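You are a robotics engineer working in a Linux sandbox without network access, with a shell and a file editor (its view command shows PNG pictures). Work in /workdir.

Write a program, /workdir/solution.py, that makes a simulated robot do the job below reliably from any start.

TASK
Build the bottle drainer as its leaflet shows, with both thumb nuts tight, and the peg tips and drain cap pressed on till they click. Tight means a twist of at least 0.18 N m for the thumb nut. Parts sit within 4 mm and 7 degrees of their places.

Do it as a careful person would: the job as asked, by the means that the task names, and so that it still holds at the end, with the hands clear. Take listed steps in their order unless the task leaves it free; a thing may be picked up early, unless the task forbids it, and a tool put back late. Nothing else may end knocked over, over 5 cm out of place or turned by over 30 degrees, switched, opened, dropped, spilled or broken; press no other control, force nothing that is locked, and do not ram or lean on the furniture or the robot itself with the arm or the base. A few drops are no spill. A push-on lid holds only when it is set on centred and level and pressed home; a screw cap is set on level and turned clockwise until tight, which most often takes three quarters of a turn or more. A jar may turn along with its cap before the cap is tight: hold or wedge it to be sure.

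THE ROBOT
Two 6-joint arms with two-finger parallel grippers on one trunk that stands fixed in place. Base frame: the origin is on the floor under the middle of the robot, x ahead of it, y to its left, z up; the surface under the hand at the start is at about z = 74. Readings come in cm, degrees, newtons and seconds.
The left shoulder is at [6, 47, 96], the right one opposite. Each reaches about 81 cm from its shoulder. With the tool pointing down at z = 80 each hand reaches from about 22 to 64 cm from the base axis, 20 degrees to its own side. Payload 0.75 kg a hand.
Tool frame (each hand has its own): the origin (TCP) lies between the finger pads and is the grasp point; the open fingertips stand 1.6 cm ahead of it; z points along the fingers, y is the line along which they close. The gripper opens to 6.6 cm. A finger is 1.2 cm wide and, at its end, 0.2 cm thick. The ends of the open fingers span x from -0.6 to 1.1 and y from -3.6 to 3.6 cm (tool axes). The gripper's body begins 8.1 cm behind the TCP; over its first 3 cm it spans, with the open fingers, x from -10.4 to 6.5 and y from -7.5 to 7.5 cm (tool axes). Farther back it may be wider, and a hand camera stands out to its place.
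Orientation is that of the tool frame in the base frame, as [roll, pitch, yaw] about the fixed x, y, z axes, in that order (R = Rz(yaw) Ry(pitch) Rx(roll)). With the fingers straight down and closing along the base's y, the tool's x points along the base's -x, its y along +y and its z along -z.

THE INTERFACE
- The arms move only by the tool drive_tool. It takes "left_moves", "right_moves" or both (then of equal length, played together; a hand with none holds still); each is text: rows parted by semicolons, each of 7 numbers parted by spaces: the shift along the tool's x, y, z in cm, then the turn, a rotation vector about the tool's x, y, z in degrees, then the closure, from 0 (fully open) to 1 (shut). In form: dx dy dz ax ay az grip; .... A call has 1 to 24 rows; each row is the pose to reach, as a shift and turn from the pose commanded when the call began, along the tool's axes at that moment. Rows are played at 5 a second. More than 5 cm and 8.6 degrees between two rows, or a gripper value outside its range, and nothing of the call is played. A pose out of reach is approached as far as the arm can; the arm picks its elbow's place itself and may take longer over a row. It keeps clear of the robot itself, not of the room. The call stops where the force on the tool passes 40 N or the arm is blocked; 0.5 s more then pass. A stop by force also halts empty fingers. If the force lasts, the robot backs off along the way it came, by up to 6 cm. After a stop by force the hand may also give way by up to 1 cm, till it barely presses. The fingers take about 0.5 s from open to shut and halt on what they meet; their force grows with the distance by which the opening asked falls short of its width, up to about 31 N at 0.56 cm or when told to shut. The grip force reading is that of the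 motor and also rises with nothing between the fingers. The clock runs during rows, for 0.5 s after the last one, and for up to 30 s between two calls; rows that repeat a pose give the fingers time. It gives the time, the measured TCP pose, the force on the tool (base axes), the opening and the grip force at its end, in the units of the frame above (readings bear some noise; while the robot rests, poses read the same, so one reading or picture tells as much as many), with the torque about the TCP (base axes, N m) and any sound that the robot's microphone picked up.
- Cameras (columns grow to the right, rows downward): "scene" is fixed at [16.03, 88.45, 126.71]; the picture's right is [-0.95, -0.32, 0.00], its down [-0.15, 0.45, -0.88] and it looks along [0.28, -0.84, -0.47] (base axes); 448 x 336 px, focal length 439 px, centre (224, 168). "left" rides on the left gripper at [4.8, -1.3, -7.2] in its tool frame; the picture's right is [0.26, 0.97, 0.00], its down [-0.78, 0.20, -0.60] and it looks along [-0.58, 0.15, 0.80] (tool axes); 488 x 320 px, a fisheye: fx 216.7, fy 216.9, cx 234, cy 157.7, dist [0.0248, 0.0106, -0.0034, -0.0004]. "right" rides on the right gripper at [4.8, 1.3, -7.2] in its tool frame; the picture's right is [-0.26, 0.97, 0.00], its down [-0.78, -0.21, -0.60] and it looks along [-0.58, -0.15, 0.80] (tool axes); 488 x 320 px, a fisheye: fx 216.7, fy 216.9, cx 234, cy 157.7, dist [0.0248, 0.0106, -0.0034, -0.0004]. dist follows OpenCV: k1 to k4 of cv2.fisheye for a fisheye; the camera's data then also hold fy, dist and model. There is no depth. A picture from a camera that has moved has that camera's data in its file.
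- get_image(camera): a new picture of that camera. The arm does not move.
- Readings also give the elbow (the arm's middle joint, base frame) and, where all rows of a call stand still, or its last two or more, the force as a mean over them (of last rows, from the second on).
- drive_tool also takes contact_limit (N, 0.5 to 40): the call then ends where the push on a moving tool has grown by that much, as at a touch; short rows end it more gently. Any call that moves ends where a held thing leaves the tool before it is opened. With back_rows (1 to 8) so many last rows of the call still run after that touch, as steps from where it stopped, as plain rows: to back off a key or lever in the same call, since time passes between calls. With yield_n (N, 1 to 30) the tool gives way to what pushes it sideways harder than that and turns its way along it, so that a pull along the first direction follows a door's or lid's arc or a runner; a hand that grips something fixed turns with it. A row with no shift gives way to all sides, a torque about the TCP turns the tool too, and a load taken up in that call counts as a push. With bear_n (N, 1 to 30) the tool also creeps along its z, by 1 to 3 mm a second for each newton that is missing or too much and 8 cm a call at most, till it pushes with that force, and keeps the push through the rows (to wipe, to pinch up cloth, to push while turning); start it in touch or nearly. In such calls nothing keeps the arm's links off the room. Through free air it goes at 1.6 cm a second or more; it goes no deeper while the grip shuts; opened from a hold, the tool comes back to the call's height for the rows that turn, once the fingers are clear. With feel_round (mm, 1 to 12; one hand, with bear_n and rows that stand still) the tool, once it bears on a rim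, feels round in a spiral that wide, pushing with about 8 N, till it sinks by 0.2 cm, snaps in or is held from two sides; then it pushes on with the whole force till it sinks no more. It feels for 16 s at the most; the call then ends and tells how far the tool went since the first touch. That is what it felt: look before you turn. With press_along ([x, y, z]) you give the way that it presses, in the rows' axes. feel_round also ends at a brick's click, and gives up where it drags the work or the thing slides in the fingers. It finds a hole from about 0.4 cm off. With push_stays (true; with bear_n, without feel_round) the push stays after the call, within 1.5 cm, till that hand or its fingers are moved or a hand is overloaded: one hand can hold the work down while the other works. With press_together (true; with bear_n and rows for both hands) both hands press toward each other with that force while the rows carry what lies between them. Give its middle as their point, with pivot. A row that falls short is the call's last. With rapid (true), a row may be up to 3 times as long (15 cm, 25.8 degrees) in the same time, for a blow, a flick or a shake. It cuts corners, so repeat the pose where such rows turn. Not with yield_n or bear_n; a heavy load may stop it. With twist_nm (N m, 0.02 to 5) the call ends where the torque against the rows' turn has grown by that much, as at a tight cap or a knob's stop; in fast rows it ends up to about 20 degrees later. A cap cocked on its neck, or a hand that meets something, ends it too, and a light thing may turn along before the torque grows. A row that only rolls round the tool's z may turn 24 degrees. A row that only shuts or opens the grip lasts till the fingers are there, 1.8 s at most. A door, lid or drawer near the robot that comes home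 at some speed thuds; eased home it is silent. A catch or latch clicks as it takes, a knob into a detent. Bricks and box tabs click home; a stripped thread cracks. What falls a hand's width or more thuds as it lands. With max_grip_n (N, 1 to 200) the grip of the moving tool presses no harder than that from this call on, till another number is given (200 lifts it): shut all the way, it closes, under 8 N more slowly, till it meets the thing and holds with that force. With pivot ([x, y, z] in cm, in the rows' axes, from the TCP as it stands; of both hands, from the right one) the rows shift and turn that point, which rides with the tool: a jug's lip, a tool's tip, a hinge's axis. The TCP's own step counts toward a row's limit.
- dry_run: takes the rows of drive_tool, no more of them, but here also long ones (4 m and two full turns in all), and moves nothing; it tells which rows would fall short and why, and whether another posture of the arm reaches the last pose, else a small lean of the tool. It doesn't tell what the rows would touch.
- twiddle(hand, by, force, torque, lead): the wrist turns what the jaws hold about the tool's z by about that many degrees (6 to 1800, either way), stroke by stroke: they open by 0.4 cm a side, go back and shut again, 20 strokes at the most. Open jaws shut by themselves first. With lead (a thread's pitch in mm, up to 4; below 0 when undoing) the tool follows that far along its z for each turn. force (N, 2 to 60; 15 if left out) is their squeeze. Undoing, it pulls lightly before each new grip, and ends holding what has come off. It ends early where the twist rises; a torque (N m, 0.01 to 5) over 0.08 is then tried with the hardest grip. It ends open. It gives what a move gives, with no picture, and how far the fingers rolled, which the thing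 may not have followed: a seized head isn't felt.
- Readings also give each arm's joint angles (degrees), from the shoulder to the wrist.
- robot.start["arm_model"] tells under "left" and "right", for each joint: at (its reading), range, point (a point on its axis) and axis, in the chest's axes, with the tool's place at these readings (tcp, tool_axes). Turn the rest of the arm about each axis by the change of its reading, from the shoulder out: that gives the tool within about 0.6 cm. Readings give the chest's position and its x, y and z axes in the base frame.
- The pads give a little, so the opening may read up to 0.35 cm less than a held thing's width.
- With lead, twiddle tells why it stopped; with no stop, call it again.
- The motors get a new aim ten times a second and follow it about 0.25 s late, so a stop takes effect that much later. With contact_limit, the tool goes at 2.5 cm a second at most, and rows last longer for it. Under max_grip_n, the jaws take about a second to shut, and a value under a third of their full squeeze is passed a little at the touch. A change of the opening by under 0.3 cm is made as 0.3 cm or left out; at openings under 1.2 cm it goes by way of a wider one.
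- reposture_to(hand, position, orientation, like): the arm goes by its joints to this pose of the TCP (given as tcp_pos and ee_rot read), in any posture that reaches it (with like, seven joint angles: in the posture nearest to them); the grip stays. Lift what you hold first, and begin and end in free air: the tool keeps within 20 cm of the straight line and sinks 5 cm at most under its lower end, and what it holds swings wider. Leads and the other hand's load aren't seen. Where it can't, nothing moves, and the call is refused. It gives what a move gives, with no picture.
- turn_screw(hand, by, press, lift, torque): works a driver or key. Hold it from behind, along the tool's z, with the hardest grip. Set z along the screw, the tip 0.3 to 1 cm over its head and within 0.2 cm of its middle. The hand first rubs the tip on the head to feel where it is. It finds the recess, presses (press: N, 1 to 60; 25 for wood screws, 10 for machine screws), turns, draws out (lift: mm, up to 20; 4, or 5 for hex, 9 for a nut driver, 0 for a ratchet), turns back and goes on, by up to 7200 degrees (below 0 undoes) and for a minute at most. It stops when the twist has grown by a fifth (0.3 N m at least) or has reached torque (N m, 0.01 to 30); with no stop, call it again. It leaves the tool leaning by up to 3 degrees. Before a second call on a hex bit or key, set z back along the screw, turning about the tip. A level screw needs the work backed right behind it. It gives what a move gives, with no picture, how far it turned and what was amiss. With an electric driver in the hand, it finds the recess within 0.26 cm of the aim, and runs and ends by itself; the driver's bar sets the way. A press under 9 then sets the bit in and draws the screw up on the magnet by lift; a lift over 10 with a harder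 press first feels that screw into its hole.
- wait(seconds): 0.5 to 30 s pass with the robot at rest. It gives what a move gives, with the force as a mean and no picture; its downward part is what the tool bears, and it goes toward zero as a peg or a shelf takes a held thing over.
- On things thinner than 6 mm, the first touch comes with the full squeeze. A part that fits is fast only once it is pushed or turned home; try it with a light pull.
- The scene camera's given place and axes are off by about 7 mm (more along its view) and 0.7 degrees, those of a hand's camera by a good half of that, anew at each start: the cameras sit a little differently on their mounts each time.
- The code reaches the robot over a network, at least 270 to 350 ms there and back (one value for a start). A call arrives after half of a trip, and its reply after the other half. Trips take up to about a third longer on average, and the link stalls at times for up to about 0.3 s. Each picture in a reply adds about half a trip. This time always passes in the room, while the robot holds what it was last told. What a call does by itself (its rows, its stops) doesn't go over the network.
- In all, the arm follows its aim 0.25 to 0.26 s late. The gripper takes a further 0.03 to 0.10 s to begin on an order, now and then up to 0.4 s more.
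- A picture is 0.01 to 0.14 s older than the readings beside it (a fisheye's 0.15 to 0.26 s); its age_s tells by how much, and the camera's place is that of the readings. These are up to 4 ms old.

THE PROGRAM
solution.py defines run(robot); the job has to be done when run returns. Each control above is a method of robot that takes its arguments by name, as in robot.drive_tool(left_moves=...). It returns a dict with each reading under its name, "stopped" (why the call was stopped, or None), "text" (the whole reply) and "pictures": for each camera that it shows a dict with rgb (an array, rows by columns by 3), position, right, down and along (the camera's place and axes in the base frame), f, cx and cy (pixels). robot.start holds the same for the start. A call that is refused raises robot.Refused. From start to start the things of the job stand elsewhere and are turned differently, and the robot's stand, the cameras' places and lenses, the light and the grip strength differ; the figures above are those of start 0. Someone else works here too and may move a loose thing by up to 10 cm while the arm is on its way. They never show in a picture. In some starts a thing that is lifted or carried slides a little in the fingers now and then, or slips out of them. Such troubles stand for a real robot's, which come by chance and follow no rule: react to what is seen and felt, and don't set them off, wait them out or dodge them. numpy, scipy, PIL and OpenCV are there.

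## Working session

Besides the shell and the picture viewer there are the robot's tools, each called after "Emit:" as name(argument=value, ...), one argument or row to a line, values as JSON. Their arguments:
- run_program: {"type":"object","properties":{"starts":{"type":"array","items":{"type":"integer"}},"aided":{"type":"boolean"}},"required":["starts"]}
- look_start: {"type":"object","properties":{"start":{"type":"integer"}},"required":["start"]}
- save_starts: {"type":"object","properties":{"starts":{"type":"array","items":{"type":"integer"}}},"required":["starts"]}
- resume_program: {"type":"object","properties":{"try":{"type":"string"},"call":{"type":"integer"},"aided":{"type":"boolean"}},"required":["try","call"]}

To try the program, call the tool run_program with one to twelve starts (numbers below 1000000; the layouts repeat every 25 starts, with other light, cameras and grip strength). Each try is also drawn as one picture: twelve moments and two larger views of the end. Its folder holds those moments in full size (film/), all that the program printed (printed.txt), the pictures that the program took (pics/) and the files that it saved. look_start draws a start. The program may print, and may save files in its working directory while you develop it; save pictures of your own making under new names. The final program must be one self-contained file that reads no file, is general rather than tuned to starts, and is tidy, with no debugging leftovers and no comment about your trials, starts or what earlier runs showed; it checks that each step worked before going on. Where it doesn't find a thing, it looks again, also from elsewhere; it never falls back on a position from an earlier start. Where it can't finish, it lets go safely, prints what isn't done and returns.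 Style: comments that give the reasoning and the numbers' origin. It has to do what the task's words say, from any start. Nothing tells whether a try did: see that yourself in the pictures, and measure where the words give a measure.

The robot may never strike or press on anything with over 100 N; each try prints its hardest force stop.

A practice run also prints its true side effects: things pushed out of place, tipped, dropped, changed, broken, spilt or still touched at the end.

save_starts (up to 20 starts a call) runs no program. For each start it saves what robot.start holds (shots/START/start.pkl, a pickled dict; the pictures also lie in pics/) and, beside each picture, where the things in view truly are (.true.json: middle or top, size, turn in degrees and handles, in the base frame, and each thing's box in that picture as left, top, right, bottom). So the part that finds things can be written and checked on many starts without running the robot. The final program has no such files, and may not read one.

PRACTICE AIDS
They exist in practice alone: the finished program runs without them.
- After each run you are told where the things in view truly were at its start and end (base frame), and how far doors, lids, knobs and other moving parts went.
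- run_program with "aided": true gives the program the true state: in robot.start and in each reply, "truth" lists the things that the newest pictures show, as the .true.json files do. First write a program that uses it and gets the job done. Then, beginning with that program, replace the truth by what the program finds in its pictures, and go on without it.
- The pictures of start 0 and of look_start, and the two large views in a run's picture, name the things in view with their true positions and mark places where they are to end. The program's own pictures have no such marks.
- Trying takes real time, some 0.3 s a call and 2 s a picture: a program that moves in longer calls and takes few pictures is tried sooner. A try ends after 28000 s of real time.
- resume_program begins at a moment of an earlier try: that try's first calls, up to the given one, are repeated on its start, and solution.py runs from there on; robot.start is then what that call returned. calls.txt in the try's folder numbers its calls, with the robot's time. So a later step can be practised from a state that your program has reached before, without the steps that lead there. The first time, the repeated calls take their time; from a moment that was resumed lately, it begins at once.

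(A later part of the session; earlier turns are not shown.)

```bash
cd /workdir && cat src/j_hands.py
```

```text
# ---------------------------------------------------------------- handling parts

class Hands(Planner):
    """Takes, carries and lets go of parts."""
    last_place = None  # where a hand last went for something

    def stand_off(self, arm, tool, solid, width):
        """The best pose near a grip to come from or go to, with the open fingers sliding in their own plane."""
        angle, length = grid(np.arange(-60, 61, 15), (4, 5, 7, 10))
        ways = -length[:, None] * (tool @ turn('y', angle))[:, :3, 2]
        q = arm.solve(shift(np.linspace(ways / 8, ways, 8)) @ tool)
        gap = self.clearance(arm, q.reshape(-1, 6), solid, width).reshape(8, -1)
        merit = (10 * np.minimum(gap.min(0), 0.3) + np.minimum(gap[-1], 1.5) + np.minimum(arm.slack(q).min(0), 0)
                 - 0.1 * abs(length - 5) - abs(angle) / 100 + 0.5 * ways[:, 2] / length)
        return shift(ways[merit.argmax()]) @ tool

    def fit_held(self, arm, pictures, slip):
        """Fit the part in a hand. It may have slid down between the fingers, or swung about the line between them.

        Both are rare, and a wrong guess can gain 0.1 of the outline by chance, so such guesses bear a handicap.
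        """
        kind, cover = arm.held.kind, Solid(self.scene.pieces())
        pivot = arm.tool() @ turn('y', heading(arm.tool()[2, 2::-2]))  # its z points up
        # The tilt of a short part hardly shows; one that is held by a stud or wire may spin.
        sizes = 0.3, 0.2, 0.3, 0.8, 2.5 if kind in SMALL else 4, 6 if arm.leg.width == 0.6 else 1.2
        guesses = [(shift(-drop * EZ), 0.04 * (drop > 0)) for drop in np.arange(0, min(kind.height / 4, 1.3), 0.6)]
        guesses += [(pivot @ turn('y', swing) @ inv(pivot), 0.2) for swing in (-14, 14)]
        fits = [fit_thing(kind, guess @ arm.part(), pictures, sizes, pivot, cover, slip) for guess, _ in guesses]
        say('held', np.array([fit[1] for fit in fits])) if max(fit[1] for fit in fits[1:]) > fits[0][1] + 0.04 else 0  # DEV
        return fits[np.argmax([fit[1] - handicap for fit, (_, handicap) in zip(fits, guesses)])] + (pivot,)

    def take(self, thing, leg, giver=None):
        """Look at a part from close by, then grip it where it is seen."""
        arm, kind, width = leg.arm, thing.kind, leg.width + WIDE
        self.last_place = leg.start[:3, 3]
        tool = leg.start @ leg.grasp
        off = self.stand_off(arm, tool, self.obstacles(giver and arm), width)
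        q, way_back = arm.solve(np.array([off, tool])), (off - tool)[:3, 3]
        if not giver:
            self.make_room(arm, q, width)
        arm.jaws(width, rows=0)
        self.travel(arm, q[0], rest=2)
        picture = self.snap(arm)
        if giver:
            seen, share = self.fit_held(giver, [picture], 1.0)[:2]
            T, giver.grasp = seen @ inv(giver.part()) @ leg.start, inv(giver.tool()) @ seen
        elif kind is BASE:
            T, share = self.scene.base.pose, picture.share
        else:
            T, share, _ = fit_thing(kind, leg.start, [picture], thing.play(), None, Solid(self.scene.pieces([thing])))
        trace('take', kind, [picture], T, 'share', share, 'off', six(inv(leg.start) @ T))  # DEV
        tool = T @ leg.grasp
        if share < sure(kind):
            raise Failed('the %s is not where it was' % kind.name)
        if self.clearance(arm, arm.solve(tool[None]), self.obstacles(arm, [thing]), width) < -0.45:
            raise Failed('there is no room to grip the %s' % kind.name)
        arm.slide(shift(0.5 * way_back) @ tool, 0.7)
        arm.creep(tool, 0.5)
        arm.grip(kind, leg.width)
        arm.leg = leg
        arm.grasp = shift((inv(arm.tool()) @ tool)[:3, 3] * (1, 0, 1)) @ inv(leg.grasp)  # the fingers centre it
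        say('gripped', arm.width, six(inv(arm.tool()) @ tool)[:3])  # DEV

    def lift(self, thing, leg):
        """Draw a part straight up: at least 3 cm, which frees it from its rack, and up to 6.5 cm where the arm can."""
        arm = leg.arm
        arm.held, thing.origin, thing.pose = thing, thing.pose, None
        q = arm.solve(shift(np.arange(0.5, 6.6, 0.5)[:, None] * leg.start[:3, 2]) @ arm.tool(arm.goal))
        gap = self.clearance(arm, q, self.obstacles(arm), leg.width)
        good = (arm.slack(q) > 0) & (gap > min(gap[5], 2) - 0.1) | (np.arange(len(q)) < 6)
        arm.follow(q[:good.cumprod().sum()])

    def let_go(self, arm, thing):
        """Open the fingers a little and draw the hand off the thing."""
        width = arm.width + 0.1 + AJAR
        solid = Solid(self.obstacles(arm, [thing]).pieces + thing.kind.solid.at(arm.part()))
        arm.jaws(width)
        arm.held = None
        arm.slide(self.stand_off(arm, arm.tool(arm.goal), solid, width), 0.8, rest=1)

    def hand_over(self, thing, first, second):
        giver = first.arm
        q = giver.solve(first.end @ inv(giver.grasp))
        self.make_room(giver, [q], first.width, thing.kind, giver.grasp)
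        self.travel(giver, q)
        self.take(thing, second._replace(start=giver.part() @ inv(first.end) @ second.start), giver)
        second.arm.held = thing
        self.let_go(giver, thing)

    def set_down(self, thing, leg):
        arm, tool = leg.arm, leg.end @ inv(leg.arm.grasp)
        self.make_room(arm, [arm.solve(tool)], leg.width + AJAR)
        self.travel(arm, arm.solve(shift(1.5 * EZ) @ tool))
        arm.slide(shift(-0.05 * EZ) @ tool, 0.4, rest=1)
        self.let_go(arm, thing)
        thing.pose, thing.holder = leg.end, None

    def fetch(self, thing, legs):
        """Follow a route until the part is in the hand of its last leg."""
        if not legs:
            raise Failed('no hand can take the %s there' % thing.kind.name)
        if thing.pose is not None:
            self.take(thing, legs[0])
            self.lift(thing, legs[0])
        if len(legs) == 2 and legs[0].end[2, 3] > TABLE + 1:
            self.hand_over(thing, *legs)
        elif len(legs) == 2:
            self.set_down(thing, legs[0])
            self.fetch(thing, legs[1:])
        return legs[-1]

    def put_away(self, arm):
        """Set the part in a hand down: where it lay, or on a free spot of the mat."""
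        thing = arm.held
        spots = self.free_spots(thing, np.array([36, 15 * arm.sign]), 10)
        if thing.holder is None and self.scene.is_free(thing.kind, thing.origin):
            spots.insert(0, thing.origin)
        legs = next((legs for spot in spots if (legs := self.route(thing, spot, 2)[1])), [])
        self.set_down(thing, self.fetch(thing, legs))
        self.last_place = thing.pose[:3, 3]

    def slide_base(self):
        """Draw the base nearer by one of its sockets, after moving small parts out of its way."""
        goal, in_the_way, space = self.base_goal()
        base = self.scene.base
        if displacement(goal, base.pose) < 1:
            return
        for thing in in_the_way:
            self.set_down(thing, self.fetch(thing, self.parking(thing, goal, space)))
        legs = self.route(base, goal, 3)[1]
        if not legs:
            return
        leg, = legs
        self.take(base, leg)
        self.make_room(leg.arm, leg.arm.line(goal @ leg.grasp, 2), leg.width)
        leg.arm.slide(goal @ leg.grasp, 0.4)
        self.base_touched()
        moved = leg.arm.tool() @ leg.arm.grasp
        self.stands[-1] = np.r_[moved[:2, 3], heading(moved[:3, 0])]
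        self.scene.move_base(flat(*self.stands[-1]))
        leg.arm.follow([leg.arm.q])
        self.let_go(leg.arm, base)
        for roll in (60, -60):
            self.look_down(leg.arm, *moved[:2, 3], roll)
            self.snap(leg.arm, searching=True)
        say('slid', goal[:2, 3], moved[:2, 3], heading(moved[:3, 0]), self.stands[-2:])  # DEV

    def bring_forward(self):
        """Move the small parts that the finished rail would cut off."""
        base = self.scene.base.pose
        for thing in self.scene.of(NUT) + self.scene.of(BOX) + self.scene.of(TIP):
            if self.cost_later(thing, thing.pose, base) > AWKWARD + 1 and (legs := self.parking(thing, base, ())):
                self.set_down(thing, self.fetch(thing, legs))
```

```bash
cd /workdir && cat src/k_fit.py
```

```text
# ---------------------------------------------------------------- fitting parts

RESTS_ON = {BAR: POST, NUT: POST, DIVIDER: BOX, TIP: PEG}
CLICKING = CAP, TIP
TWIST = 0.25  # N m: the 0.18 that the task asks for, and a margin for the arm's rough sense of torque
KNOB = HANDLING[NUT].widths[0]
THREAD = 6 * 360 + 20  # a nut is down after six turns of 1 mm, and 20 degrees more give the twist asked for
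NOTCH = 4  # degrees between the poses of a stroke; on a seated nut each of them adds about 0.04 N m


def feet(kind):
    """The points with which a part enters its seat."""
    return np.outer({BAR: (-12, 12), HOOP: (-3.75, 3.75)}.get(kind, 0), EX)


def leeway(kind):
    """How far over its place a part counts as set in: the task's 4 mm, and for a nut its thread besides."""
    return 1.0 if kind is NUT else 0.4


class Fitter(Hands):
    """Puts the part in a hand in its place on the base."""

    def tool_at(self, arm, place, height):
        """The tool pose that holds the part at a height over its place."""
        return shift(height * EZ) @ self.scene.base.pose @ place @ inv(arm.grasp)

    @staticmethod
    def height(arm, place):
        return arm.part()[2, 3] - TABLE - place[2, 3]

    def bearers(self, kind, place):
        return [thing for foot in feet(kind) for thing in self.scene.fitted(RESTS_ON.get(kind), place @ shift(foot))]

    def anchor(self, picture, arm, place):
        """Whether a picture shows where a seat is: by the base, or by the parts that bear the seat.

        These have play in their own sockets, so the camera's pose is changed till they appear just in their places.
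        """
        kind, goal, sighted = arm.held.kind, self.scene.base.pose @ place, picture.share > 0.42
        if not (bearers := self.bearers(kind, place)):
            return sighted
        seat = Kind('seat', RESTS_ON[kind].colour, 360,
                    [piece for thing in bearers for piece in thing.kind.solid.at(inv(goal) @ thing.pose)])
        cover, size = Solid(self.scene.pieces(bearers) + kind.solid.at(arm.part())), 0.12 if sighted else 0.3
        T, share, _ = fit_thing(seat, goal, [picture], (size, size, size / 2, 0.4, 0.4, 0.4), None, cover, 0.3)
        picture.note = '%.2f:%.2f' % (share, norm((T - goal)[:3, 3]))  # DEV
        if share > sure(seat):
            picture.camera = goal @ inv(T) @ picture.camera
        return sighted or share > sure(seat)

    def sight_in(self, arm, place):
        """Measure with both hands' cameras how the part in the hand stands to its seat, and take that as its grasp."""
        kind, pictures = arm.held.kind, [self.snap(arm)]
        if not self.anchor(pictures[0], arm, place):  # then it tells only how the part lies in the fingers
            T, share = self.fit_held(arm, [pictures.pop()], 1.0)[:2]
            arm.grasp = inv(arm.tool()) @ T if share > sure(kind) else arm.grasp
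        busy = arm.pieces(arm.solve(self.tool_at(arm, place, 0)))
        points = np.concatenate([apply(shift(-depth * EZ) @ arm.part(), feet(kind)) for depth in (0.4, 0.8)])
        for _ in range(3):
            pictures.append(self.observe(self.other(arm), points, pictures, busy, but=[arm.held]))
            self.settle(pictures)
            anchored = [picture for picture in pictures if self.anchor(picture, arm, place)]
            T, share, doubt, pivot = self.fit_held(arm, anchored, 0.3)
            lever = (apply(pivot @ NUDGES @ inv(pivot) @ T, feet(kind)) - apply(T, feet(kind)))[..., :2] / 1e-3
            unsure = np.sqrt(np.einsum('ifk,ij,jfk->f', lever, doubt, lever).max())
            trace('sight', kind, pictures, T, *[p.note for p in pictures if hasattr(p, 'note')], len(anchored), 'share', share, 'unsure %.3f' % unsure, 'off', six(inv(pivot) @ T @ inv(arm.part()) @ pivot))  # DEV
            if len(anchored) > 1 and share > sure(kind) and unsure < 0.05 * len(anchored):
                break
        if not anchored:
            raise Failed('the seat of the %s was not seen' % kind.name)
        arm.grasp = inv(arm.tool()) @ T

    def enter(self, arm, place):
        """Lower the part till it has entered its seat, and look anew whenever it lands beside it; gives the seat."""
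        kind = arm.held.kind
        entry = HANDLING[kind].entry
        for scatter in (0, 0, 0.15, 0.2):  # the same views would repeat an error of theirs, so later aims scatter
            arm.slide(self.tool_at(arm, place, entry + 1), 0.4, rest=2)
            self.sight_in(arm, place)
            seat = shift(apply(turn('z', self.dice.uniform(0, 360)), scatter * EX)) @ place
            q = arm.solve(self.tool_at(arm, seat, np.array([[0], [entry + 0.5]])))
            if arm.slack(q).min() < -4 or self.clearance(arm, q, self.obstacles(), arm.width).min() < -0.4:
                raise Failed('the %s has shifted too far in the fingers' % kind.name)
            # The arm is so soft that going 1.3 cm against a rim takes only about 6 N.
            offs = []  # DEV
            for height in (entry + 0.55, entry + 0.25, max(entry - 1.3, 0)):
                arm.creep(self.tool_at(arm, seat, height), 0.18, arm.grasp[:3, 3])
                offs.append((arm.part() - self.scene.base.pose @ seat)[:3, 3] - entry * EZ)  # DEV
            off = (arm.part() - self.scene.base.pose @ seat)[:3, 3]
            say('in', off, 'entry', entry, *offs[:2])  # DEV
            self.base_touched()
            if off[2] < entry - 0.3 * min(entry, 2) and norm(off[:2]) < 0.8 and (kind in SMALL or self.sinks(arm, seat)):
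                return seat
        raise Failed('the %s did not enter its seat' % kind.name)

    def sinks(self, arm, seat):
        """Push a part down lightly, and tell whether it is so far in its seat that it would stay there by itself.

        A slide in the fingers is hard to tell from a picture, so only a part at the very bottom is credited with one.
        """
        kind = arm.held.kind
        arm.creep(self.tool_at(arm, seat, 0), 0.25, arm.grasp[:3, 3])
        self.press(arm, seat, 7)
        slid = max((arm.tool() @ inv(arm.leg.grasp) - arm.part())[2, 3], 0)
        if self.height(arm, seat) > max(0.6 * HANDLING[kind].entry - slid, 0.45):
            return False
        if kind not in (POST, PEG):
            return True
        # A long part can also swing in the fingers and go down beside its socket.
        pictures = [self.snap(each) for each in self.arms]
        T, share = self.fit_held(arm, pictures, 1.0)[:2]
        trace('sunk', kind, pictures, T, share, (T - self.scene.base.pose @ seat)[:3, 3])  # DEV
        return share < sure(kind) or norm((T - self.scene.base.pose @ seat)[:2, 3]) < 1.1

    def press(self, arm, seat, force):
        """Push the part straight down with a force; with none, take the strain off.

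        Friction alone can read as 30 N in an outstretched arm, so here a stop on force is no sign of trouble.
        """
        here = arm.solve(self.tool_at(arm, seat, self.height(arm, seat) + (-0.1 if force else 0.05)))
        arm.send(arm.lead([here + arm.strain(arm.part()[:3, 3], -force * EZ)] * 3))
        say('press', force, six(inv(self.scene.base.pose @ seat) @ arm.part())[:3]) if force else 0  # DEV

    def click_on(self, arm, seat):
        """Press a push fit ever harder, a little past the 24 N that the stiffest takes, till it is heard to click."""
        for force in range(8, 29, 4):
            if not arm.clicks and arm.width > arm.leg.width / 2:
                self.press(arm, seat, force)
        if arm.clicks and self.height(arm, seat) > 0.5:  # a stop on force has made the hand back off
            arm.slide(self.tool_at(arm, seat, 0), 0.25, rest=1)
        self.press(arm, seat, 0)
        if not arm.clicks:
            raise Failed('the %s did not click' % arm.held.kind.name)

    def push_home(self, arm, seat):
        """If the hand cants a part short of the bottom of its seat, opening the fingers sets it straight."""
        if self.height(arm, seat) > 0.15:
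            self.press(arm, seat, 0)
            arm.jaws(arm.leg.width + AJAR)
            arm.jaws(0)
            if arm.width > arm.leg.width - 0.4:
                self.press(arm, seat, 14)
        self.press(arm, seat, 0)

    def is_seated(self, thing, pictures):
        self.settle(pictures)
        T, share, _ = fit_thing(thing.kind, thing.pose, pictures, SEATED_SIZES, None, Solid(self.scene.pieces([thing])), 0.3)
        trace('done', thing.kind, pictures[-2:], T, 'share', share, six(inv(thing.pose) @ T)[:3], 'true', true_off(thing, self.scene.base.pose))  # DEV
        return share > sure(thing.kind) and (T - thing.pose)[2, 3] < leeway(thing.kind)

    def confirm(self, thing):
        """See that a part sits in its place, in doubt from more sides; if it does not, it counts as loose again."""
        pictures = [self.snap(arm) for arm in self.arms]
        if not self.is_seated(thing, pictures):
            points = apply(thing.pose, np.outer((0.5, 1), thing.kind.height * EZ))
            for arm in self.arms:
                pictures.append(self.observe(arm, points, pictures, but=[thing]))
            if not self.is_seated(thing, pictures):
                thing.place = None
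                raise Failed('the %s does not sit in its place' % thing.kind.name)

    def insert(self, thing, arm, place):
        kind, scene = thing.kind, self.scene
        self.last_place = apply(scene.base.pose, place[:3, 3])
        q = arm.solve(self.tool_at(arm, place, np.r_[0, HANDLING[kind].entry + np.arange(2, 4.6, 0.5)][:, None]))
        good = (arm.slack(q) > 1) & (self.clearance(arm, q, self.obstacles(), arm.width) > 0.3) | (np.arange(len(q)) < 2)
        above = q[good.cumprod().sum() - 1]
        self.make_room(arm, [q[0], above], arm.width + AJAR, kind, arm.grasp)
        self.travel(arm, above)
        arm.clicks = 0
        try:
            seat = self.enter(arm, place)
            if kind in CLICKING:
                self.click_on(arm, seat)
            elif kind is not NUT:
                self.push_home(arm, seat)
        except Failed:
            arm.slide(arm.tool(above), 0.4)
            raise
        finally:
            self.base_touched()
        scene.mount(thing, place)
        self.let_go(arm, thing)
        if kind not in CLICKING and kind is not NUT:  # a nut is looked at before every stroke
            self.confirm(thing)

    def stroke(self, nut):
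        """The arm, and the tool poses in the nut's frame, for the longest clockwise stroke with little lean."""
        solid, best = self.obstacles(but=[nut]), (-np.inf,)
        for arm, (lean, grasp) in product(self.arms, zip(LEANS, HANDLING[NUT].grasps)):
            tools = turn('z', -np.arange(0, 720, NOTCH)) @ grasp
            q = arm.solve(nut.pose @ tools)
            good = (arm.slack(q) > 4) & (abs(np.gradient(q, axis=0)).max(1) < 3 * NOTCH)
            if good.any():
                good[good] = self.clearance(arm, q[good], solid, KNOB + AJAR) > 0.1
            runs = ndimage.label(good)[0]
            longest = tools[good & (runs == np.bincount(runs, good).argmax())][:300 // NOTCH]
            if len(longest) > 4:
                best = max(best, (NOTCH * len(longest) - abs(lean), arm, longest), key=lambda choice: choice[0])
        if len(best) == 1:
            raise Failed('no hand can turn the thumb nut')
        return best[1:]

    @staticmethod
    def twist_along(arm, q, idle, needed, stride):
        """Make a stroke, or as much of it as leads to two readings in a row of the needed twist; gives the notches made.

        The joints' friction reads as up to 0.25 N m, but it is much the same in every stroke. So the idle readings
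        tell what to take off: those of a first stroke with open fingers, and all in which the nut ran freely.
        """
        k, twists = 0, [0]
        while k < len(q) - 1 and min(twists[-2:]) < needed:
            stride = int(np.clip((needed + 0.04 - twists[-1]) / 0.04, 1, min(2 * stride, 6, len(q) - 1 - k)))
            arm.glide(q[k + 1:k + stride + 1])
            k += stride
            reading = arm.work(q[k - 1], q[k]) / np.radians(NOTCH)
            twists.append(reading - np.median([value for at, value in idle if abs(at - k) < 6]) if arm.closure == 1 else 0)
            if twists[-1] < 0.06:
                idle.append((k, reading))
        say('twists', np.array(twists[1:]), arm.width)  # DEV
        return k, min(twists[-2:]) >= needed

    def tighten(self, nut):
        """Turn a nut down stroke by stroke, looking at it before each.

        A leaning hand also pushes the nut sideways, which can read like a twist. So the twist counts only once the
        whole thread has been run down, or when it has stopped five strokes in a row near their start.
        """
        arm, tools = self.stroke(nut)
        self.last_place = planned_at = nut.pose[:3, 3]
        self.travel(self.other(arm), self.home(self.other(arm)))
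        arm.jaws(KNOB + WIDE, rows=0)
        over = self.stand_off(arm, shift(0.5 * EZ) @ nut.pose @ tools[0], self.obstacles(), KNOB + WIDE)
        self.travel(arm, arm.solve(over), rest=2)
        idle, stalls, off = [], 0, np.zeros(2)
        while nut.turned < THREAD + 900:
            self.base_touched()
            picture = self.snap(arm)
            guess = shift(*off, max(THREAD - nut.turned, 0) / 3600) @ nut.pose
            T, share, _ = fit_thing(NUT, guess, [picture], (0.3, 0.3, 0.1, 0, 0, 0), slip=0.5)
            trace('nut', NUT, [picture], T, share, (T - nut.pose)[:3, 3], nut.turned, nut.pose[:2, 3])  # DEV
            if share < sure(NUT) and not nut.turned:
                self.confirm(nut)
            if share < sure(NUT) or norm(T[:2, 3] - planned_at[:2]) > 1.5:
                raise Failed('the thumb nut is not where it was')
            off = (T - nut.pose)[:2, 3]
            down = shift(*off, 0) @ nut.pose  # the hand aims at the seated nut, and so leans on it lightly
            if not idle:
                arm.slide(shift(1.5 * EZ) @ T @ tools[0], 0.7, rest=1)
            arm.creep((T + down) / 2 @ tools[0], 0.3)
            if idle:
                arm.grip(NUT, KNOB)
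            needed = TWIST if nut.turned < THREAD + 150 else 0.2  # weak fingers may slip short of the margin
            k, stalled = self.twist_along(arm, arm.solve(down @ tools), idle, needed, 1 if stalls else 3)
            nut.turned += NOTCH * k * (arm.closure == 1)
            stalls = stalled * (1 + stalls * (NOTCH * k < 45))
            if stalls >= (1 if nut.turned >= THREAD else 5):
                say('TIGHT', nut.turned, stalls)  # DEV
                arm.grasp = inv(tools[k])
                self.base_touched()
                return self.let_go(arm, nut)
            arm.jaws(KNOB + AJAR)
            arm.glide(arm.solve(shift(0.3 * EZ) @ down @ tools[k::-1]), rest=2)
        raise Failed('the thumb nut did not get tight')
```

```bash
cd /workdir && cat src/l_job.py src/i_plan.py
```

```text
# ---------------------------------------------------------------- the job

class Job(Fitter):
    """The leaflet's steps in their order, each tried again from a new look if it fails."""
    ATTEMPTS = 5

    def __init__(self, robot):
        super().__init__(robot)
        self.chosen_stand = None  # the base's pose when it was last found fit to work on
        self.undone = []

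    def look_again(self, near):
        """Look round a point from several sides, then over the whole mat, till every part is accounted for."""
        scene, pictures = self.scene, []
        self.base_touched()
        close = [(*(near[:2] + off), roll) for off, roll in (((-7, 0), 0), ((3, 7), 70), ((3, -7), -70))]
        for wide in (False, True):
            for arm in self.arms:
                if not arm.held:
                    whole = [(*(scene.mat[:2, 3] + (x, arm.sign * y)), arm.sign * roll) for x, y, roll in (
                        (-12, 8, 90), (-12, 32, 60), (12, 30, 60), (12, 8, 10), (-14, 12, 0), (-6, 32, -20), (6, 18, -90))]
                    arm.jaws(OPENING, rows=0)
                    pictures += [self.snap(arm, searching=True) for view in (whole if wide else close)
                                 if self.look_down(arm, *view)]
                    self.travel(arm, self.home(arm))
            self.settle(pictures)
            keep((pictures, scene, near), 'look%d.pkl' % SPY.n)  # DEV
            scene.review(pictures, near)
            scene.survey(pictures)
            say('looked again', near, [kind.name for kind in ORDER if scene.lacks(kind)])  # DEV
            if not any(map(scene.lacks, ORDER)):
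                return

    def withdraw(self, arm):
        """Bring an arm home after any trouble, with its part if it still has it."""
        arm.play(np.zeros((2, 6)))
        if (thing := arm.held) and (arm.width < 0.15 or arm.closure < 1):  # it has slipped out, or was let go
            self.last_place, arm.held = arm.part()[:3, 3], None
            if thing.pose is None and not self.other(arm).held:
                thing.pose = thing.origin
                self.scene.things.remove(thing)
                self.scene.missing.append(thing)
        if span(arm.goal, self.home(arm)) > 3:
            if not arm.held and arm.closure == 1:
                arm.jaws(arm.width + AJAR)
            try:
                self.travel(arm, self.home(arm))
            except Failed:
                arm.slide(self.stand_off(arm, arm.tool(), self.obstacles(arm), arm.width), 0.8)
                self.travel(arm, self.home(arm))

    def recover(self, let_go):
        """Bring both hands up and clear, and find out how things lie where the trouble was."""
        for arm in self.arms:
            self.withdraw(arm)
        for arm in self.arms:
            if arm.held and let_go:
                self.put_away(arm)
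        if self.last_place is not None:
            self.look_again(self.last_place)

    def insist(self, step, *arguments):
        """Try a step till it works, and tell whether it did. A part that has failed twice is set down and taken anew."""
        for attempt in range(self.ATTEMPTS):
            self.whim = 0.5 * attempt
            try:
                if attempt:
                    self.recover(attempt > 1 and any(arm.held and arm.held.holder is None for arm in self.arms))
                step(*arguments)
                return True
            except (Failed, self.robot.Refused) as trouble:
                print('Trying again:' if attempt + 1 < self.ATTEMPTS else 'Giving up:', trouble)
                troubled(self, step, trouble)  # DEV
        return False

    def set_up(self):
        """Have the base where the hands reach it well, and the small parts where the rail will not cut them off."""
        self.slide_base()
        self.chosen_stand = self.scene.base.pose

    def fit(self, kind, place):
        """Fit the part of a kind that is in a hand or already in this seat, or else the easiest to bring."""
        scene = self.scene
        held = [arm.held for arm in self.arms if arm.held]
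        if not held and displacement(self.chosen_stand, scene.base.pose) > 3:
            self.set_up()
        goal = scene.base.pose @ place
        loose = [thing for thing in scene.of(kind) if thing.place is None and thing not in held]
        there = [thing for thing in loose if norm((thing.pose - goal)[:2, 3]) < 0.6]
        if there and (there[0].pose - goal)[2, 3] < leeway(kind) and kind not in CLICKING:
            scene.mount(there[0], place)
        if not scene.fitted(kind, place):
            if held and held[0].kind is not kind:
                raise Failed('a hand still holds the %s' % held[0].kind.name)
            if not held + loose:
                raise Failed('no %s was found' % kind.name)
            routes = {thing: self.route(thing, goal, HANDLING[kind].entry + 2) for thing in held or there or loose}
            thing = min(routes, key=lambda each: routes[each][0])
            say('=====', kind.name, legs_text(routes[thing][1]), routes[thing][0])  # DEV
            leg = self.fetch(thing, routes[thing][1])
            self.insert(thing, leg.arm, place @ inv(goal) @ leg.end)
        if kind is NUT:
            self.tighten(*scene.fitted(kind, place))

    def inspect(self):
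        """Look at the finished work from both sides, and bring the hands clear."""
        middle, pictures = self.scene.base.pose[:2, 3], []
        for arm in self.arms:
            arm.jaws(OPENING, rows=0)
            pictures += [self.snap(arm, searching=True) for x, y, roll in ((-8, 8, 0), (4, 14, 70), (4, -2, -70))
                         if self.look_down(arm, *(middle + (x, arm.sign * y)), arm.sign * roll, 20, height=104)]
            self.travel(arm, self.home(arm))
        self.undone += ['a %s was not seen in its place at the end' % thing.kind.name
                        for thing in self.scene.built()[1:] if not self.is_seated(thing, pictures)]

    def build(self):
        scene = self.scene
        self.chosen_stand = scene.base.pose
        if any(map(scene.lacks, ORDER)):
            self.insist(self.look_again, scene.base.pose[:3, 3])
        self.insist(self.set_up)
        for kind in ORDER:
            if kind is POST:
                self.insist(self.bring_forward)
            # The far places first, so that the arm need not reach over the parts that it has fitted.
            side = np.mean([thing.origin[1, 3] for thing in scene.of(kind)] or [0])
            shoulder = self.arms[int(side < 0)].shoulder
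            for place in sorted(HANDLING[kind].places, key=lambda T: -norm(apply(scene.base.pose, T[:3, 3]) - shoulder)):
                borne = kind not in RESTS_ON or len(self.bearers(kind, place)) == len(feet(kind))
                if not (borne and self.insist(self.fit, kind, place)):
                    self.undone.append('a %s is not %s' % (kind.name, 'tight' if kind is NUT else 'fitted'))
                    if not self.insist(self.recover, True):
                        raise Failed('the hands could not be freed, so all from the %s on is left undone' % kind.name)
        self.insist(self.inspect)


def run(robot):
    job = Job(robot)
    try:
        if not job.insist(job.survey):
            raise Failed('the kit was not found, so nothing is built')
        job.build()
    except Failed as trouble:
        job.undone.append(str(trouble))
    print('Not done: ' + '; '.join(job.undone) if job.undone else 'The bottle drainer is built.')
# ---------------------------------------------------------------- grasps
# A grasp is the tool's pose in the part's frame. The shoulders stand so far apart that the hands reach most
# of the table only leaning, so each kind has grasps with many leans; a negative one has the camera on top.
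LEANS = np.arange(-60, 81, 5.0)


def pinch(at, floor, lean, depth):
    """Fingers that close along the y axis of a frame on its z axis, and reach down to the height floor.

    Their tips, 1.8 cm wide, reach so far past the axis that it runs through their lowest corner, but at most depth.
    """
    c, s = np.cos(np.radians(lean)), abs(np.sin(np.radians(lean)))
    beyond = np.minimum(np.maximum(0.9 * c / (s + 1e-9), 0.9), depth)
    return at @ shift(0, 0, floor + beyond * c + 0.9 * s) @ attitude(lean, 0, 0) @ shift(0, 0, beyond - 1.7)


class Handling:
    """How a kind is held and fitted.

    spots: (frame, floor, width, extra cost) of its pinches; places: its poses on the base; entry: how far above
    its place it first meets its seat; depth: as for pinch, small for a low part, which only the fingers' ends touch.
    """

    def __init__(self, spots, places=(), entry=0.0, depth=1.7):
        self.places, self.entry = list(places), entry
        self.grasps = np.concatenate([pinch(at, floor, LEANS, depth) for at, floor, _, _ in spots])
        self.widths = np.repeat([width for _, _, width, _ in spots], len(LEANS))
        self.costs = np.concatenate([cost + (LEANS / 55) ** 2 + 0.25 * (LEANS < 0) for *_, cost in spots])


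HERE, ACROSS = np.eye(4), turn('z', 90)
HANDLING = {
    BASE: Handling([(shift(*xy, 0) @ turn('z', yaw), 1.3, 2.15, 0) for xy in PEG_SOCKETS[0][::2]
                    for yaw in range(0, 360, 20)]),
    CAP: Handling([(HERE, 0.4, 2.4, 0), (HERE, 0.8, 2.4, 0.4)], [shift(*SPOUT[0][0], 1.4)], 1.25, 0.85),
    POST: Handling([(HERE, floor, 1.2, 0) for floor in (12.5, 10, 7.5)]
                   + [(turn('z', yaw), 15.2, 0.6, 2) for yaw in range(0, 90, 15)],
                   [shift(*xy, FLOOR) for xy in POST_SOCKETS[0]], 3.4),
    BAR: Handling([(shift(x, 0, 0), 0.2, 1.4, (x / 6) ** 2) for x in range(-6, 7, 2)],
                  [shift(0, POST_SOCKETS[0][0][1], FLOOR + 15)], 2.0),
    NUT: Handling([(HERE, 0.35, 2.8, 0)], [shift(*xy, FLOOR + 16) for xy in POST_SOCKETS[0]], 1.05, 0.65),
    BOX: Handling([(ACROSS @ shift(x, 0, 0), 4.6, 5.2, abs(x) / 6) for x in (-2.2, 0, 2.2)],
                  [shift(*SEAT[0][0], FLOOR)], 1.3),
    DIVIDER: Handling([(ACROSS @ shift(x, 0, 0), floor, 0.4, abs(x) / 6) for x in (-1.8, 0, 1.8) for floor in (6.4, 3.5)],
                      [shift(*SEAT[0][0], FLOOR + 0.35)], 6.85),
    HOOP: Handling([(shift(0, 0, 8.5) @ turn('x', swing), -0.6, 1.2, (swing / 45) ** 2) for swing in range(-45, 46, 15)]
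                   + [(shift(x, 0, 0), 6.7, 0.6, 2) for x in (-3.5, 3.5)],
                   [shift(x, -2.495, FLOOR) @ ACROSS for x, _ in HOOP_SOCKETS[0][::2]], 1.7),
    PEG: Handling([(HERE, 10, 1.2, 0.3), (HERE, 8.6, 1.2, 0), (HERE, 5.5, 1.2, 0.1)],
                  [shift(*xy, FLOOR) for xy in PEG_SOCKETS[0]], 2.5),
    TIP: Handling([(HERE, 0.4, 1.9, 0)], [shift(*xy, FLOOR + 11.8) for xy in PEG_SOCKETS[0]], 1.1, 1.0),
}
ORDER = CAP, POST, BAR, NUT, BOX, DIVIDER, HOOP, PEG, TIP  # the leaflet's steps
SMALL = CAP, NUT, TIP
AWKWARD = 3.2  # the cost of a hold that leans far and has hardly any room
WIDE, AJAR = 1.8, 0.9  # how much wider than a part the fingers open to take it, and to let it go
Leg = namedtuple('Leg', 'arm number grasp width start end')  # one arm carries a part from a pose to another


class Planner(Rig):
    """Chooses arms, grasps and meeting places by their cost: little lean, room to spare, joints off their limits."""

    @staticmethod
    def grasps(arm, kind):
        """A kind's grasps, with the one that the hand has as it was last measured."""
        grasps = HANDLING[kind].grasps.copy()
        if arm.held and arm.held.kind is kind:
            grasps[arm.leg.number] = inv(arm.grasp)
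        return grasps

    def holds(self, arm, kind, T, solid, taking, rise=3.0, step=15):
        """Costs of all grasps (columns) on a part at T, for each turn that leaves it looking the same (rows)."""
        handling = HANDLING[kind]
        poses = T @ turn('z', np.arange(0, 360, kind.period or step))
        tools = poses[:, None] @ self.grasps(arm, kind)
        q = arm.solve(np.array([tools, shift(rise * EZ) @ tools] + [tools @ shift(-2 * EZ)] * (taking and step > 3)))
        slack = arm.slack(q).min(0)
        cost, good = np.full(slack.shape, np.inf), slack > (0.5 if taking else 2)
        for width in set(handling.widths[good.any(0)]):
            these = good & (handling.widths == width)
            gap = self.clearance(arm, q[:, these].reshape(-1, 6), solid, width + (WIDE if taking else AJAR))
            gap = gap.reshape(len(q), -1)
            cost[these] = np.where(gap.min(0) > (0.15 if step > 3 else -0.2),
                                   (0.6 / (np.maximum(gap, -0.2) + 0.3)).mean(0) + 4 / (slack[these] + 3), np.inf)
        if taking and not kind.period and step > 3 and good.any() and cost.min() == np.inf:  # there may be a narrow gap
            return self.holds(arm, kind, T, solid, taking, rise, 3)
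        return cost + handling.costs + self.whim * self.dice.random(len(handling.costs)), poses

    def best_holds(self, arm, kind, T, solid, taking, rise=3.0):
        """For each grasp its least cost over the part's turns, and the part's pose that goes with it."""
        cost, poses = self.holds(arm, kind, T, solid, taking, rise)
        return cost.min(0), poses[cost.argmin(0)]

    def takes(self, arm, thing, solid):
        """The best holds on a thing where it lies; once it is in a hand, there is only the hold it has."""
        if thing.pose is not None:
            return self.best_holds(arm, thing.kind, thing.pose, solid, True)
        cost = np.full(len(HANDLING[thing.kind].costs), np.inf)
        if arm.held is thing:
            cost[arm.leg.number] = 0
        return cost, [None] * len(cost)

    def free_spots(self, thing, near, count, keep_out=()):
        """Poses on the mat, nearest to a point first, with room for a small part and the fingers round it."""
        x, y = grid(np.arange(-18.5, 17), np.arange(-35, 36))
        spots = apply(self.scene.mat, np.c_[x, y, 0 * x])
        solid = Solid(self.scene.pieces([thing]) + list(keep_out))
        room = 2.2 + thing.kind.solid.halves[0, :2].max()
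        spots = spots[(solid.distance(spots + 0.3 * EZ, 9.0) > room) & (solid.distance(spots + 7 * EZ, 9.0) > room + 2)]
        chosen = []
        for spot in spots[np.argsort(norm(spots[:, :2] - near[:2]))]:
            if len(chosen) < count and all(norm(spot - other[:3, 3]) > 4 for other in chosen):
                chosen.append(shift(spot))
        return chosen

    def route(self, thing, goal, rise):
        """The cheapest way to bring a thing to a goal: (cost, legs).

        Two legs meet on the table if the part is small, else in the air.
        """
        kind, solid = thing.kind, self.obstacles(but=[thing])
        handling = HANDLING[kind]
        takes = {arm: self.takes(arm, thing, solid) for arm in self.arms}
        puts = {arm: self.best_holds(arm, kind, goal, solid, False, rise) for arm in self.arms}

        def leg(arm, take, put):
            k = np.argmin(take[0] + put[0])
            return take[0][k] + put[0][k], [Leg(arm, k, handling.grasps[k], handling.widths[k], take[1][k], put[1][k])]

        best = min((leg(arm, takes[arm], puts[arm]) for arm in self.arms), key=lambda route: route[0])
        if best[0] > 3.5 and kind in SMALL:
            for k, spot in enumerate(self.free_spots(thing, np.array([34, goal[1, 3] / 3]), 25)):
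                if k > 5 and best[0] < np.inf:
                    break
                first = min((leg(arm, takes[arm], self.best_holds(arm, kind, spot, solid, False))
                             for arm in self.arms), key=lambda route: route[0])
                second = min((leg(arm, self.best_holds(arm, kind, spot, solid, True), puts[arm])
                              for arm in self.arms), key=lambda route: route[0])
                best = min(best, (0.8 + 0.2 * first[0] + second[0], first[1] + second[1]), key=lambda route: route[0])
        elif best[0] > 4 and kind is not BASE:
            for giver in self.arms:
                best = min(best, self.hand_over_route(kind, giver, takes[giver], puts[self.other(giver)], solid),
                           key=lambda route: route[0])
        return best if best[0] < np.inf else (np.inf, [])

    def hand_over_route(self, kind, giver, take, put, solid):
        """The best two grasps that leave room for each other, and a pose in the air where both arms reach them."""
        handling, taker = HANDLING[kind], self.other(giver)
        turns, width = turn('z', np.arange(0, 360, kind.period or 90)), handling.widths[0]
        first, second, way = grid(np.flatnonzero(take[0] < np.inf), np.flatnonzero(put[0] < np.inf), np.arange(len(turns)))
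        best = np.inf, []
        if not len(first):
            return best
        given, taken = self.grasps(giver, kind)[first], turns[way] @ handling.grasps[second]
        balls = hand(taker.sign, width + WIDE)[1]
        radii = balls[:, 3] + ramp(-balls[:, 2], 0, 8) * 1.5
        gap = np.concatenate([hand(giver.sign, width)[0].distance(apply(some, balls[:, :3]), 4.0, radii).min(1)
                              for some in np.array_split(inv(given) @ taken, len(first) // 1000 + 1)])
        cost = np.where(gap > 0.7, 2.5 + 0.4 * take[0][first] + 1.5 * put[0][second] + 0.5 / (abs(gap) + 0.1), np.inf)
        x, y, height, yaw = grid((34, 40), (-8, 0, 8), (6, 12, 18), np.arange(0, 360, 15))
        meetings = flat(x, y, yaw, height)
        for k in [k for k in np.argsort(cost)[:25] if cost[k] < np.inf]:
            if cost[k] + 0.3 > best[0]:
                break
            q = [arm.solve(np.array([tool, tool @ shift(-5 * EZ)]))
                 for arm, tool in ((giver, meetings @ given[k]), (taker, meetings @ taken[k]))]
            slack = np.minimum(giver.slack(q[0]), taker.slack(q[1])).min(0)
            good = np.flatnonzero(slack > 3)
            if len(good):
                room = np.minimum(self.clearance(giver, q[0][0, good], solid, width + WIDE, kind, inv(given[k])),
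                                  self.clearance(taker, q[1][0, good], solid, width + WIDE))
                total = np.where(room > 3, cost[k] + 4 / slack[good] + height[good] / 60, np.inf)
                if total.min() < best[0]:
                    T, i, j = meetings[good[total.argmin()]], first[k], second[k]
                    best = total.min(), [
                        Leg(giver, i, given[k], handling.widths[i], take[1][i], T),
                        Leg(taker, j, handling.grasps[j], handling.widths[j], T @ turns[way[k]], put[1][j])]
        return best

    def cost_later(self, thing, T, base):
        """The cost of taking a thing from T once all that comes before it is built on the base at that pose."""
        built = [piece for kind in ORDER[:ORDER.index(thing.kind)] for place in HANDLING[kind].places
                 for piece in kind.solid.at(base @ place)]
        solid = Solid(self.obstacles(but=[thing] + self.scene.built()).pieces + BASE.solid.at(base) + built)
        return min(self.holds(arm, thing.kind, T, solid, True)[0].min() for arm in self.arms)

    def parking(self, thing, base, keep_out):
        """A route to a free spot from which the thing can be taken easily when its turn comes."""
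        routes = []
        for spot in self.free_spots(thing, np.array([34, thing.pose[1, 3]]), 12, keep_out):
            if len(routes) < 3 and (later := self.cost_later(thing, spot, base)) < AWKWARD:
                cost, legs = self.route(thing, spot, 2)
                routes += [(cost + 2 * later, legs)] * bool(legs)
        return min(routes, key=lambda route: route[0], default=(np.inf, []))[1]

    def base_goal(self):
        """Where to slide the base so that the hands reach it better, what lies in that way, and the way's space."""
        scene, best = self.scene, (np.inf,)
        start = scene.base.pose
        others = [thing for thing in scene.things if thing not in scene.built() and thing.holder is None]
        for pull, side in zip(*grid(np.arange(0, 25), np.arange(-4, 5))):
            goal = shift(-pull, side, 0) @ start
            if abs(side) > pull / 3 or goal[0, 3] - RIM[2][1] < scene.mat[0, 3] - MAT.solid.halves[0, 0] + 2:
                continue
            space = Solid(block(*RIM[2], 0, 3, shift(-pull * f, side * f, 0) @ start) for f in (0.3, 0.65, 1))
            still = Solid([block(*RIM[2], 0, 3, start)])
            met = []
            for thing in others:
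                balls = apply(thing.pose, thing.kind.balls[:, :3]), 4.0, thing.kind.balls[:, 3]
                if space.distance(*balls).min() < min(1.6, still.distance(*balls).min() - 0.1):
                    met.append(thing)
            if all(thing.kind in (*SMALL, BOX) for thing in met):
                cost = max(norm(goal[:2, 3] - arm.shoulder[:2]) for arm in self.arms)
                best = min(best, (max(cost - 55, 0) ** 2 / 15 + len(met) + 0.05 * pull + 1.5 * (pull > 0), goal, met, space.pieces),
                           key=lambda choice: choice[0])
        return best[1:]
```

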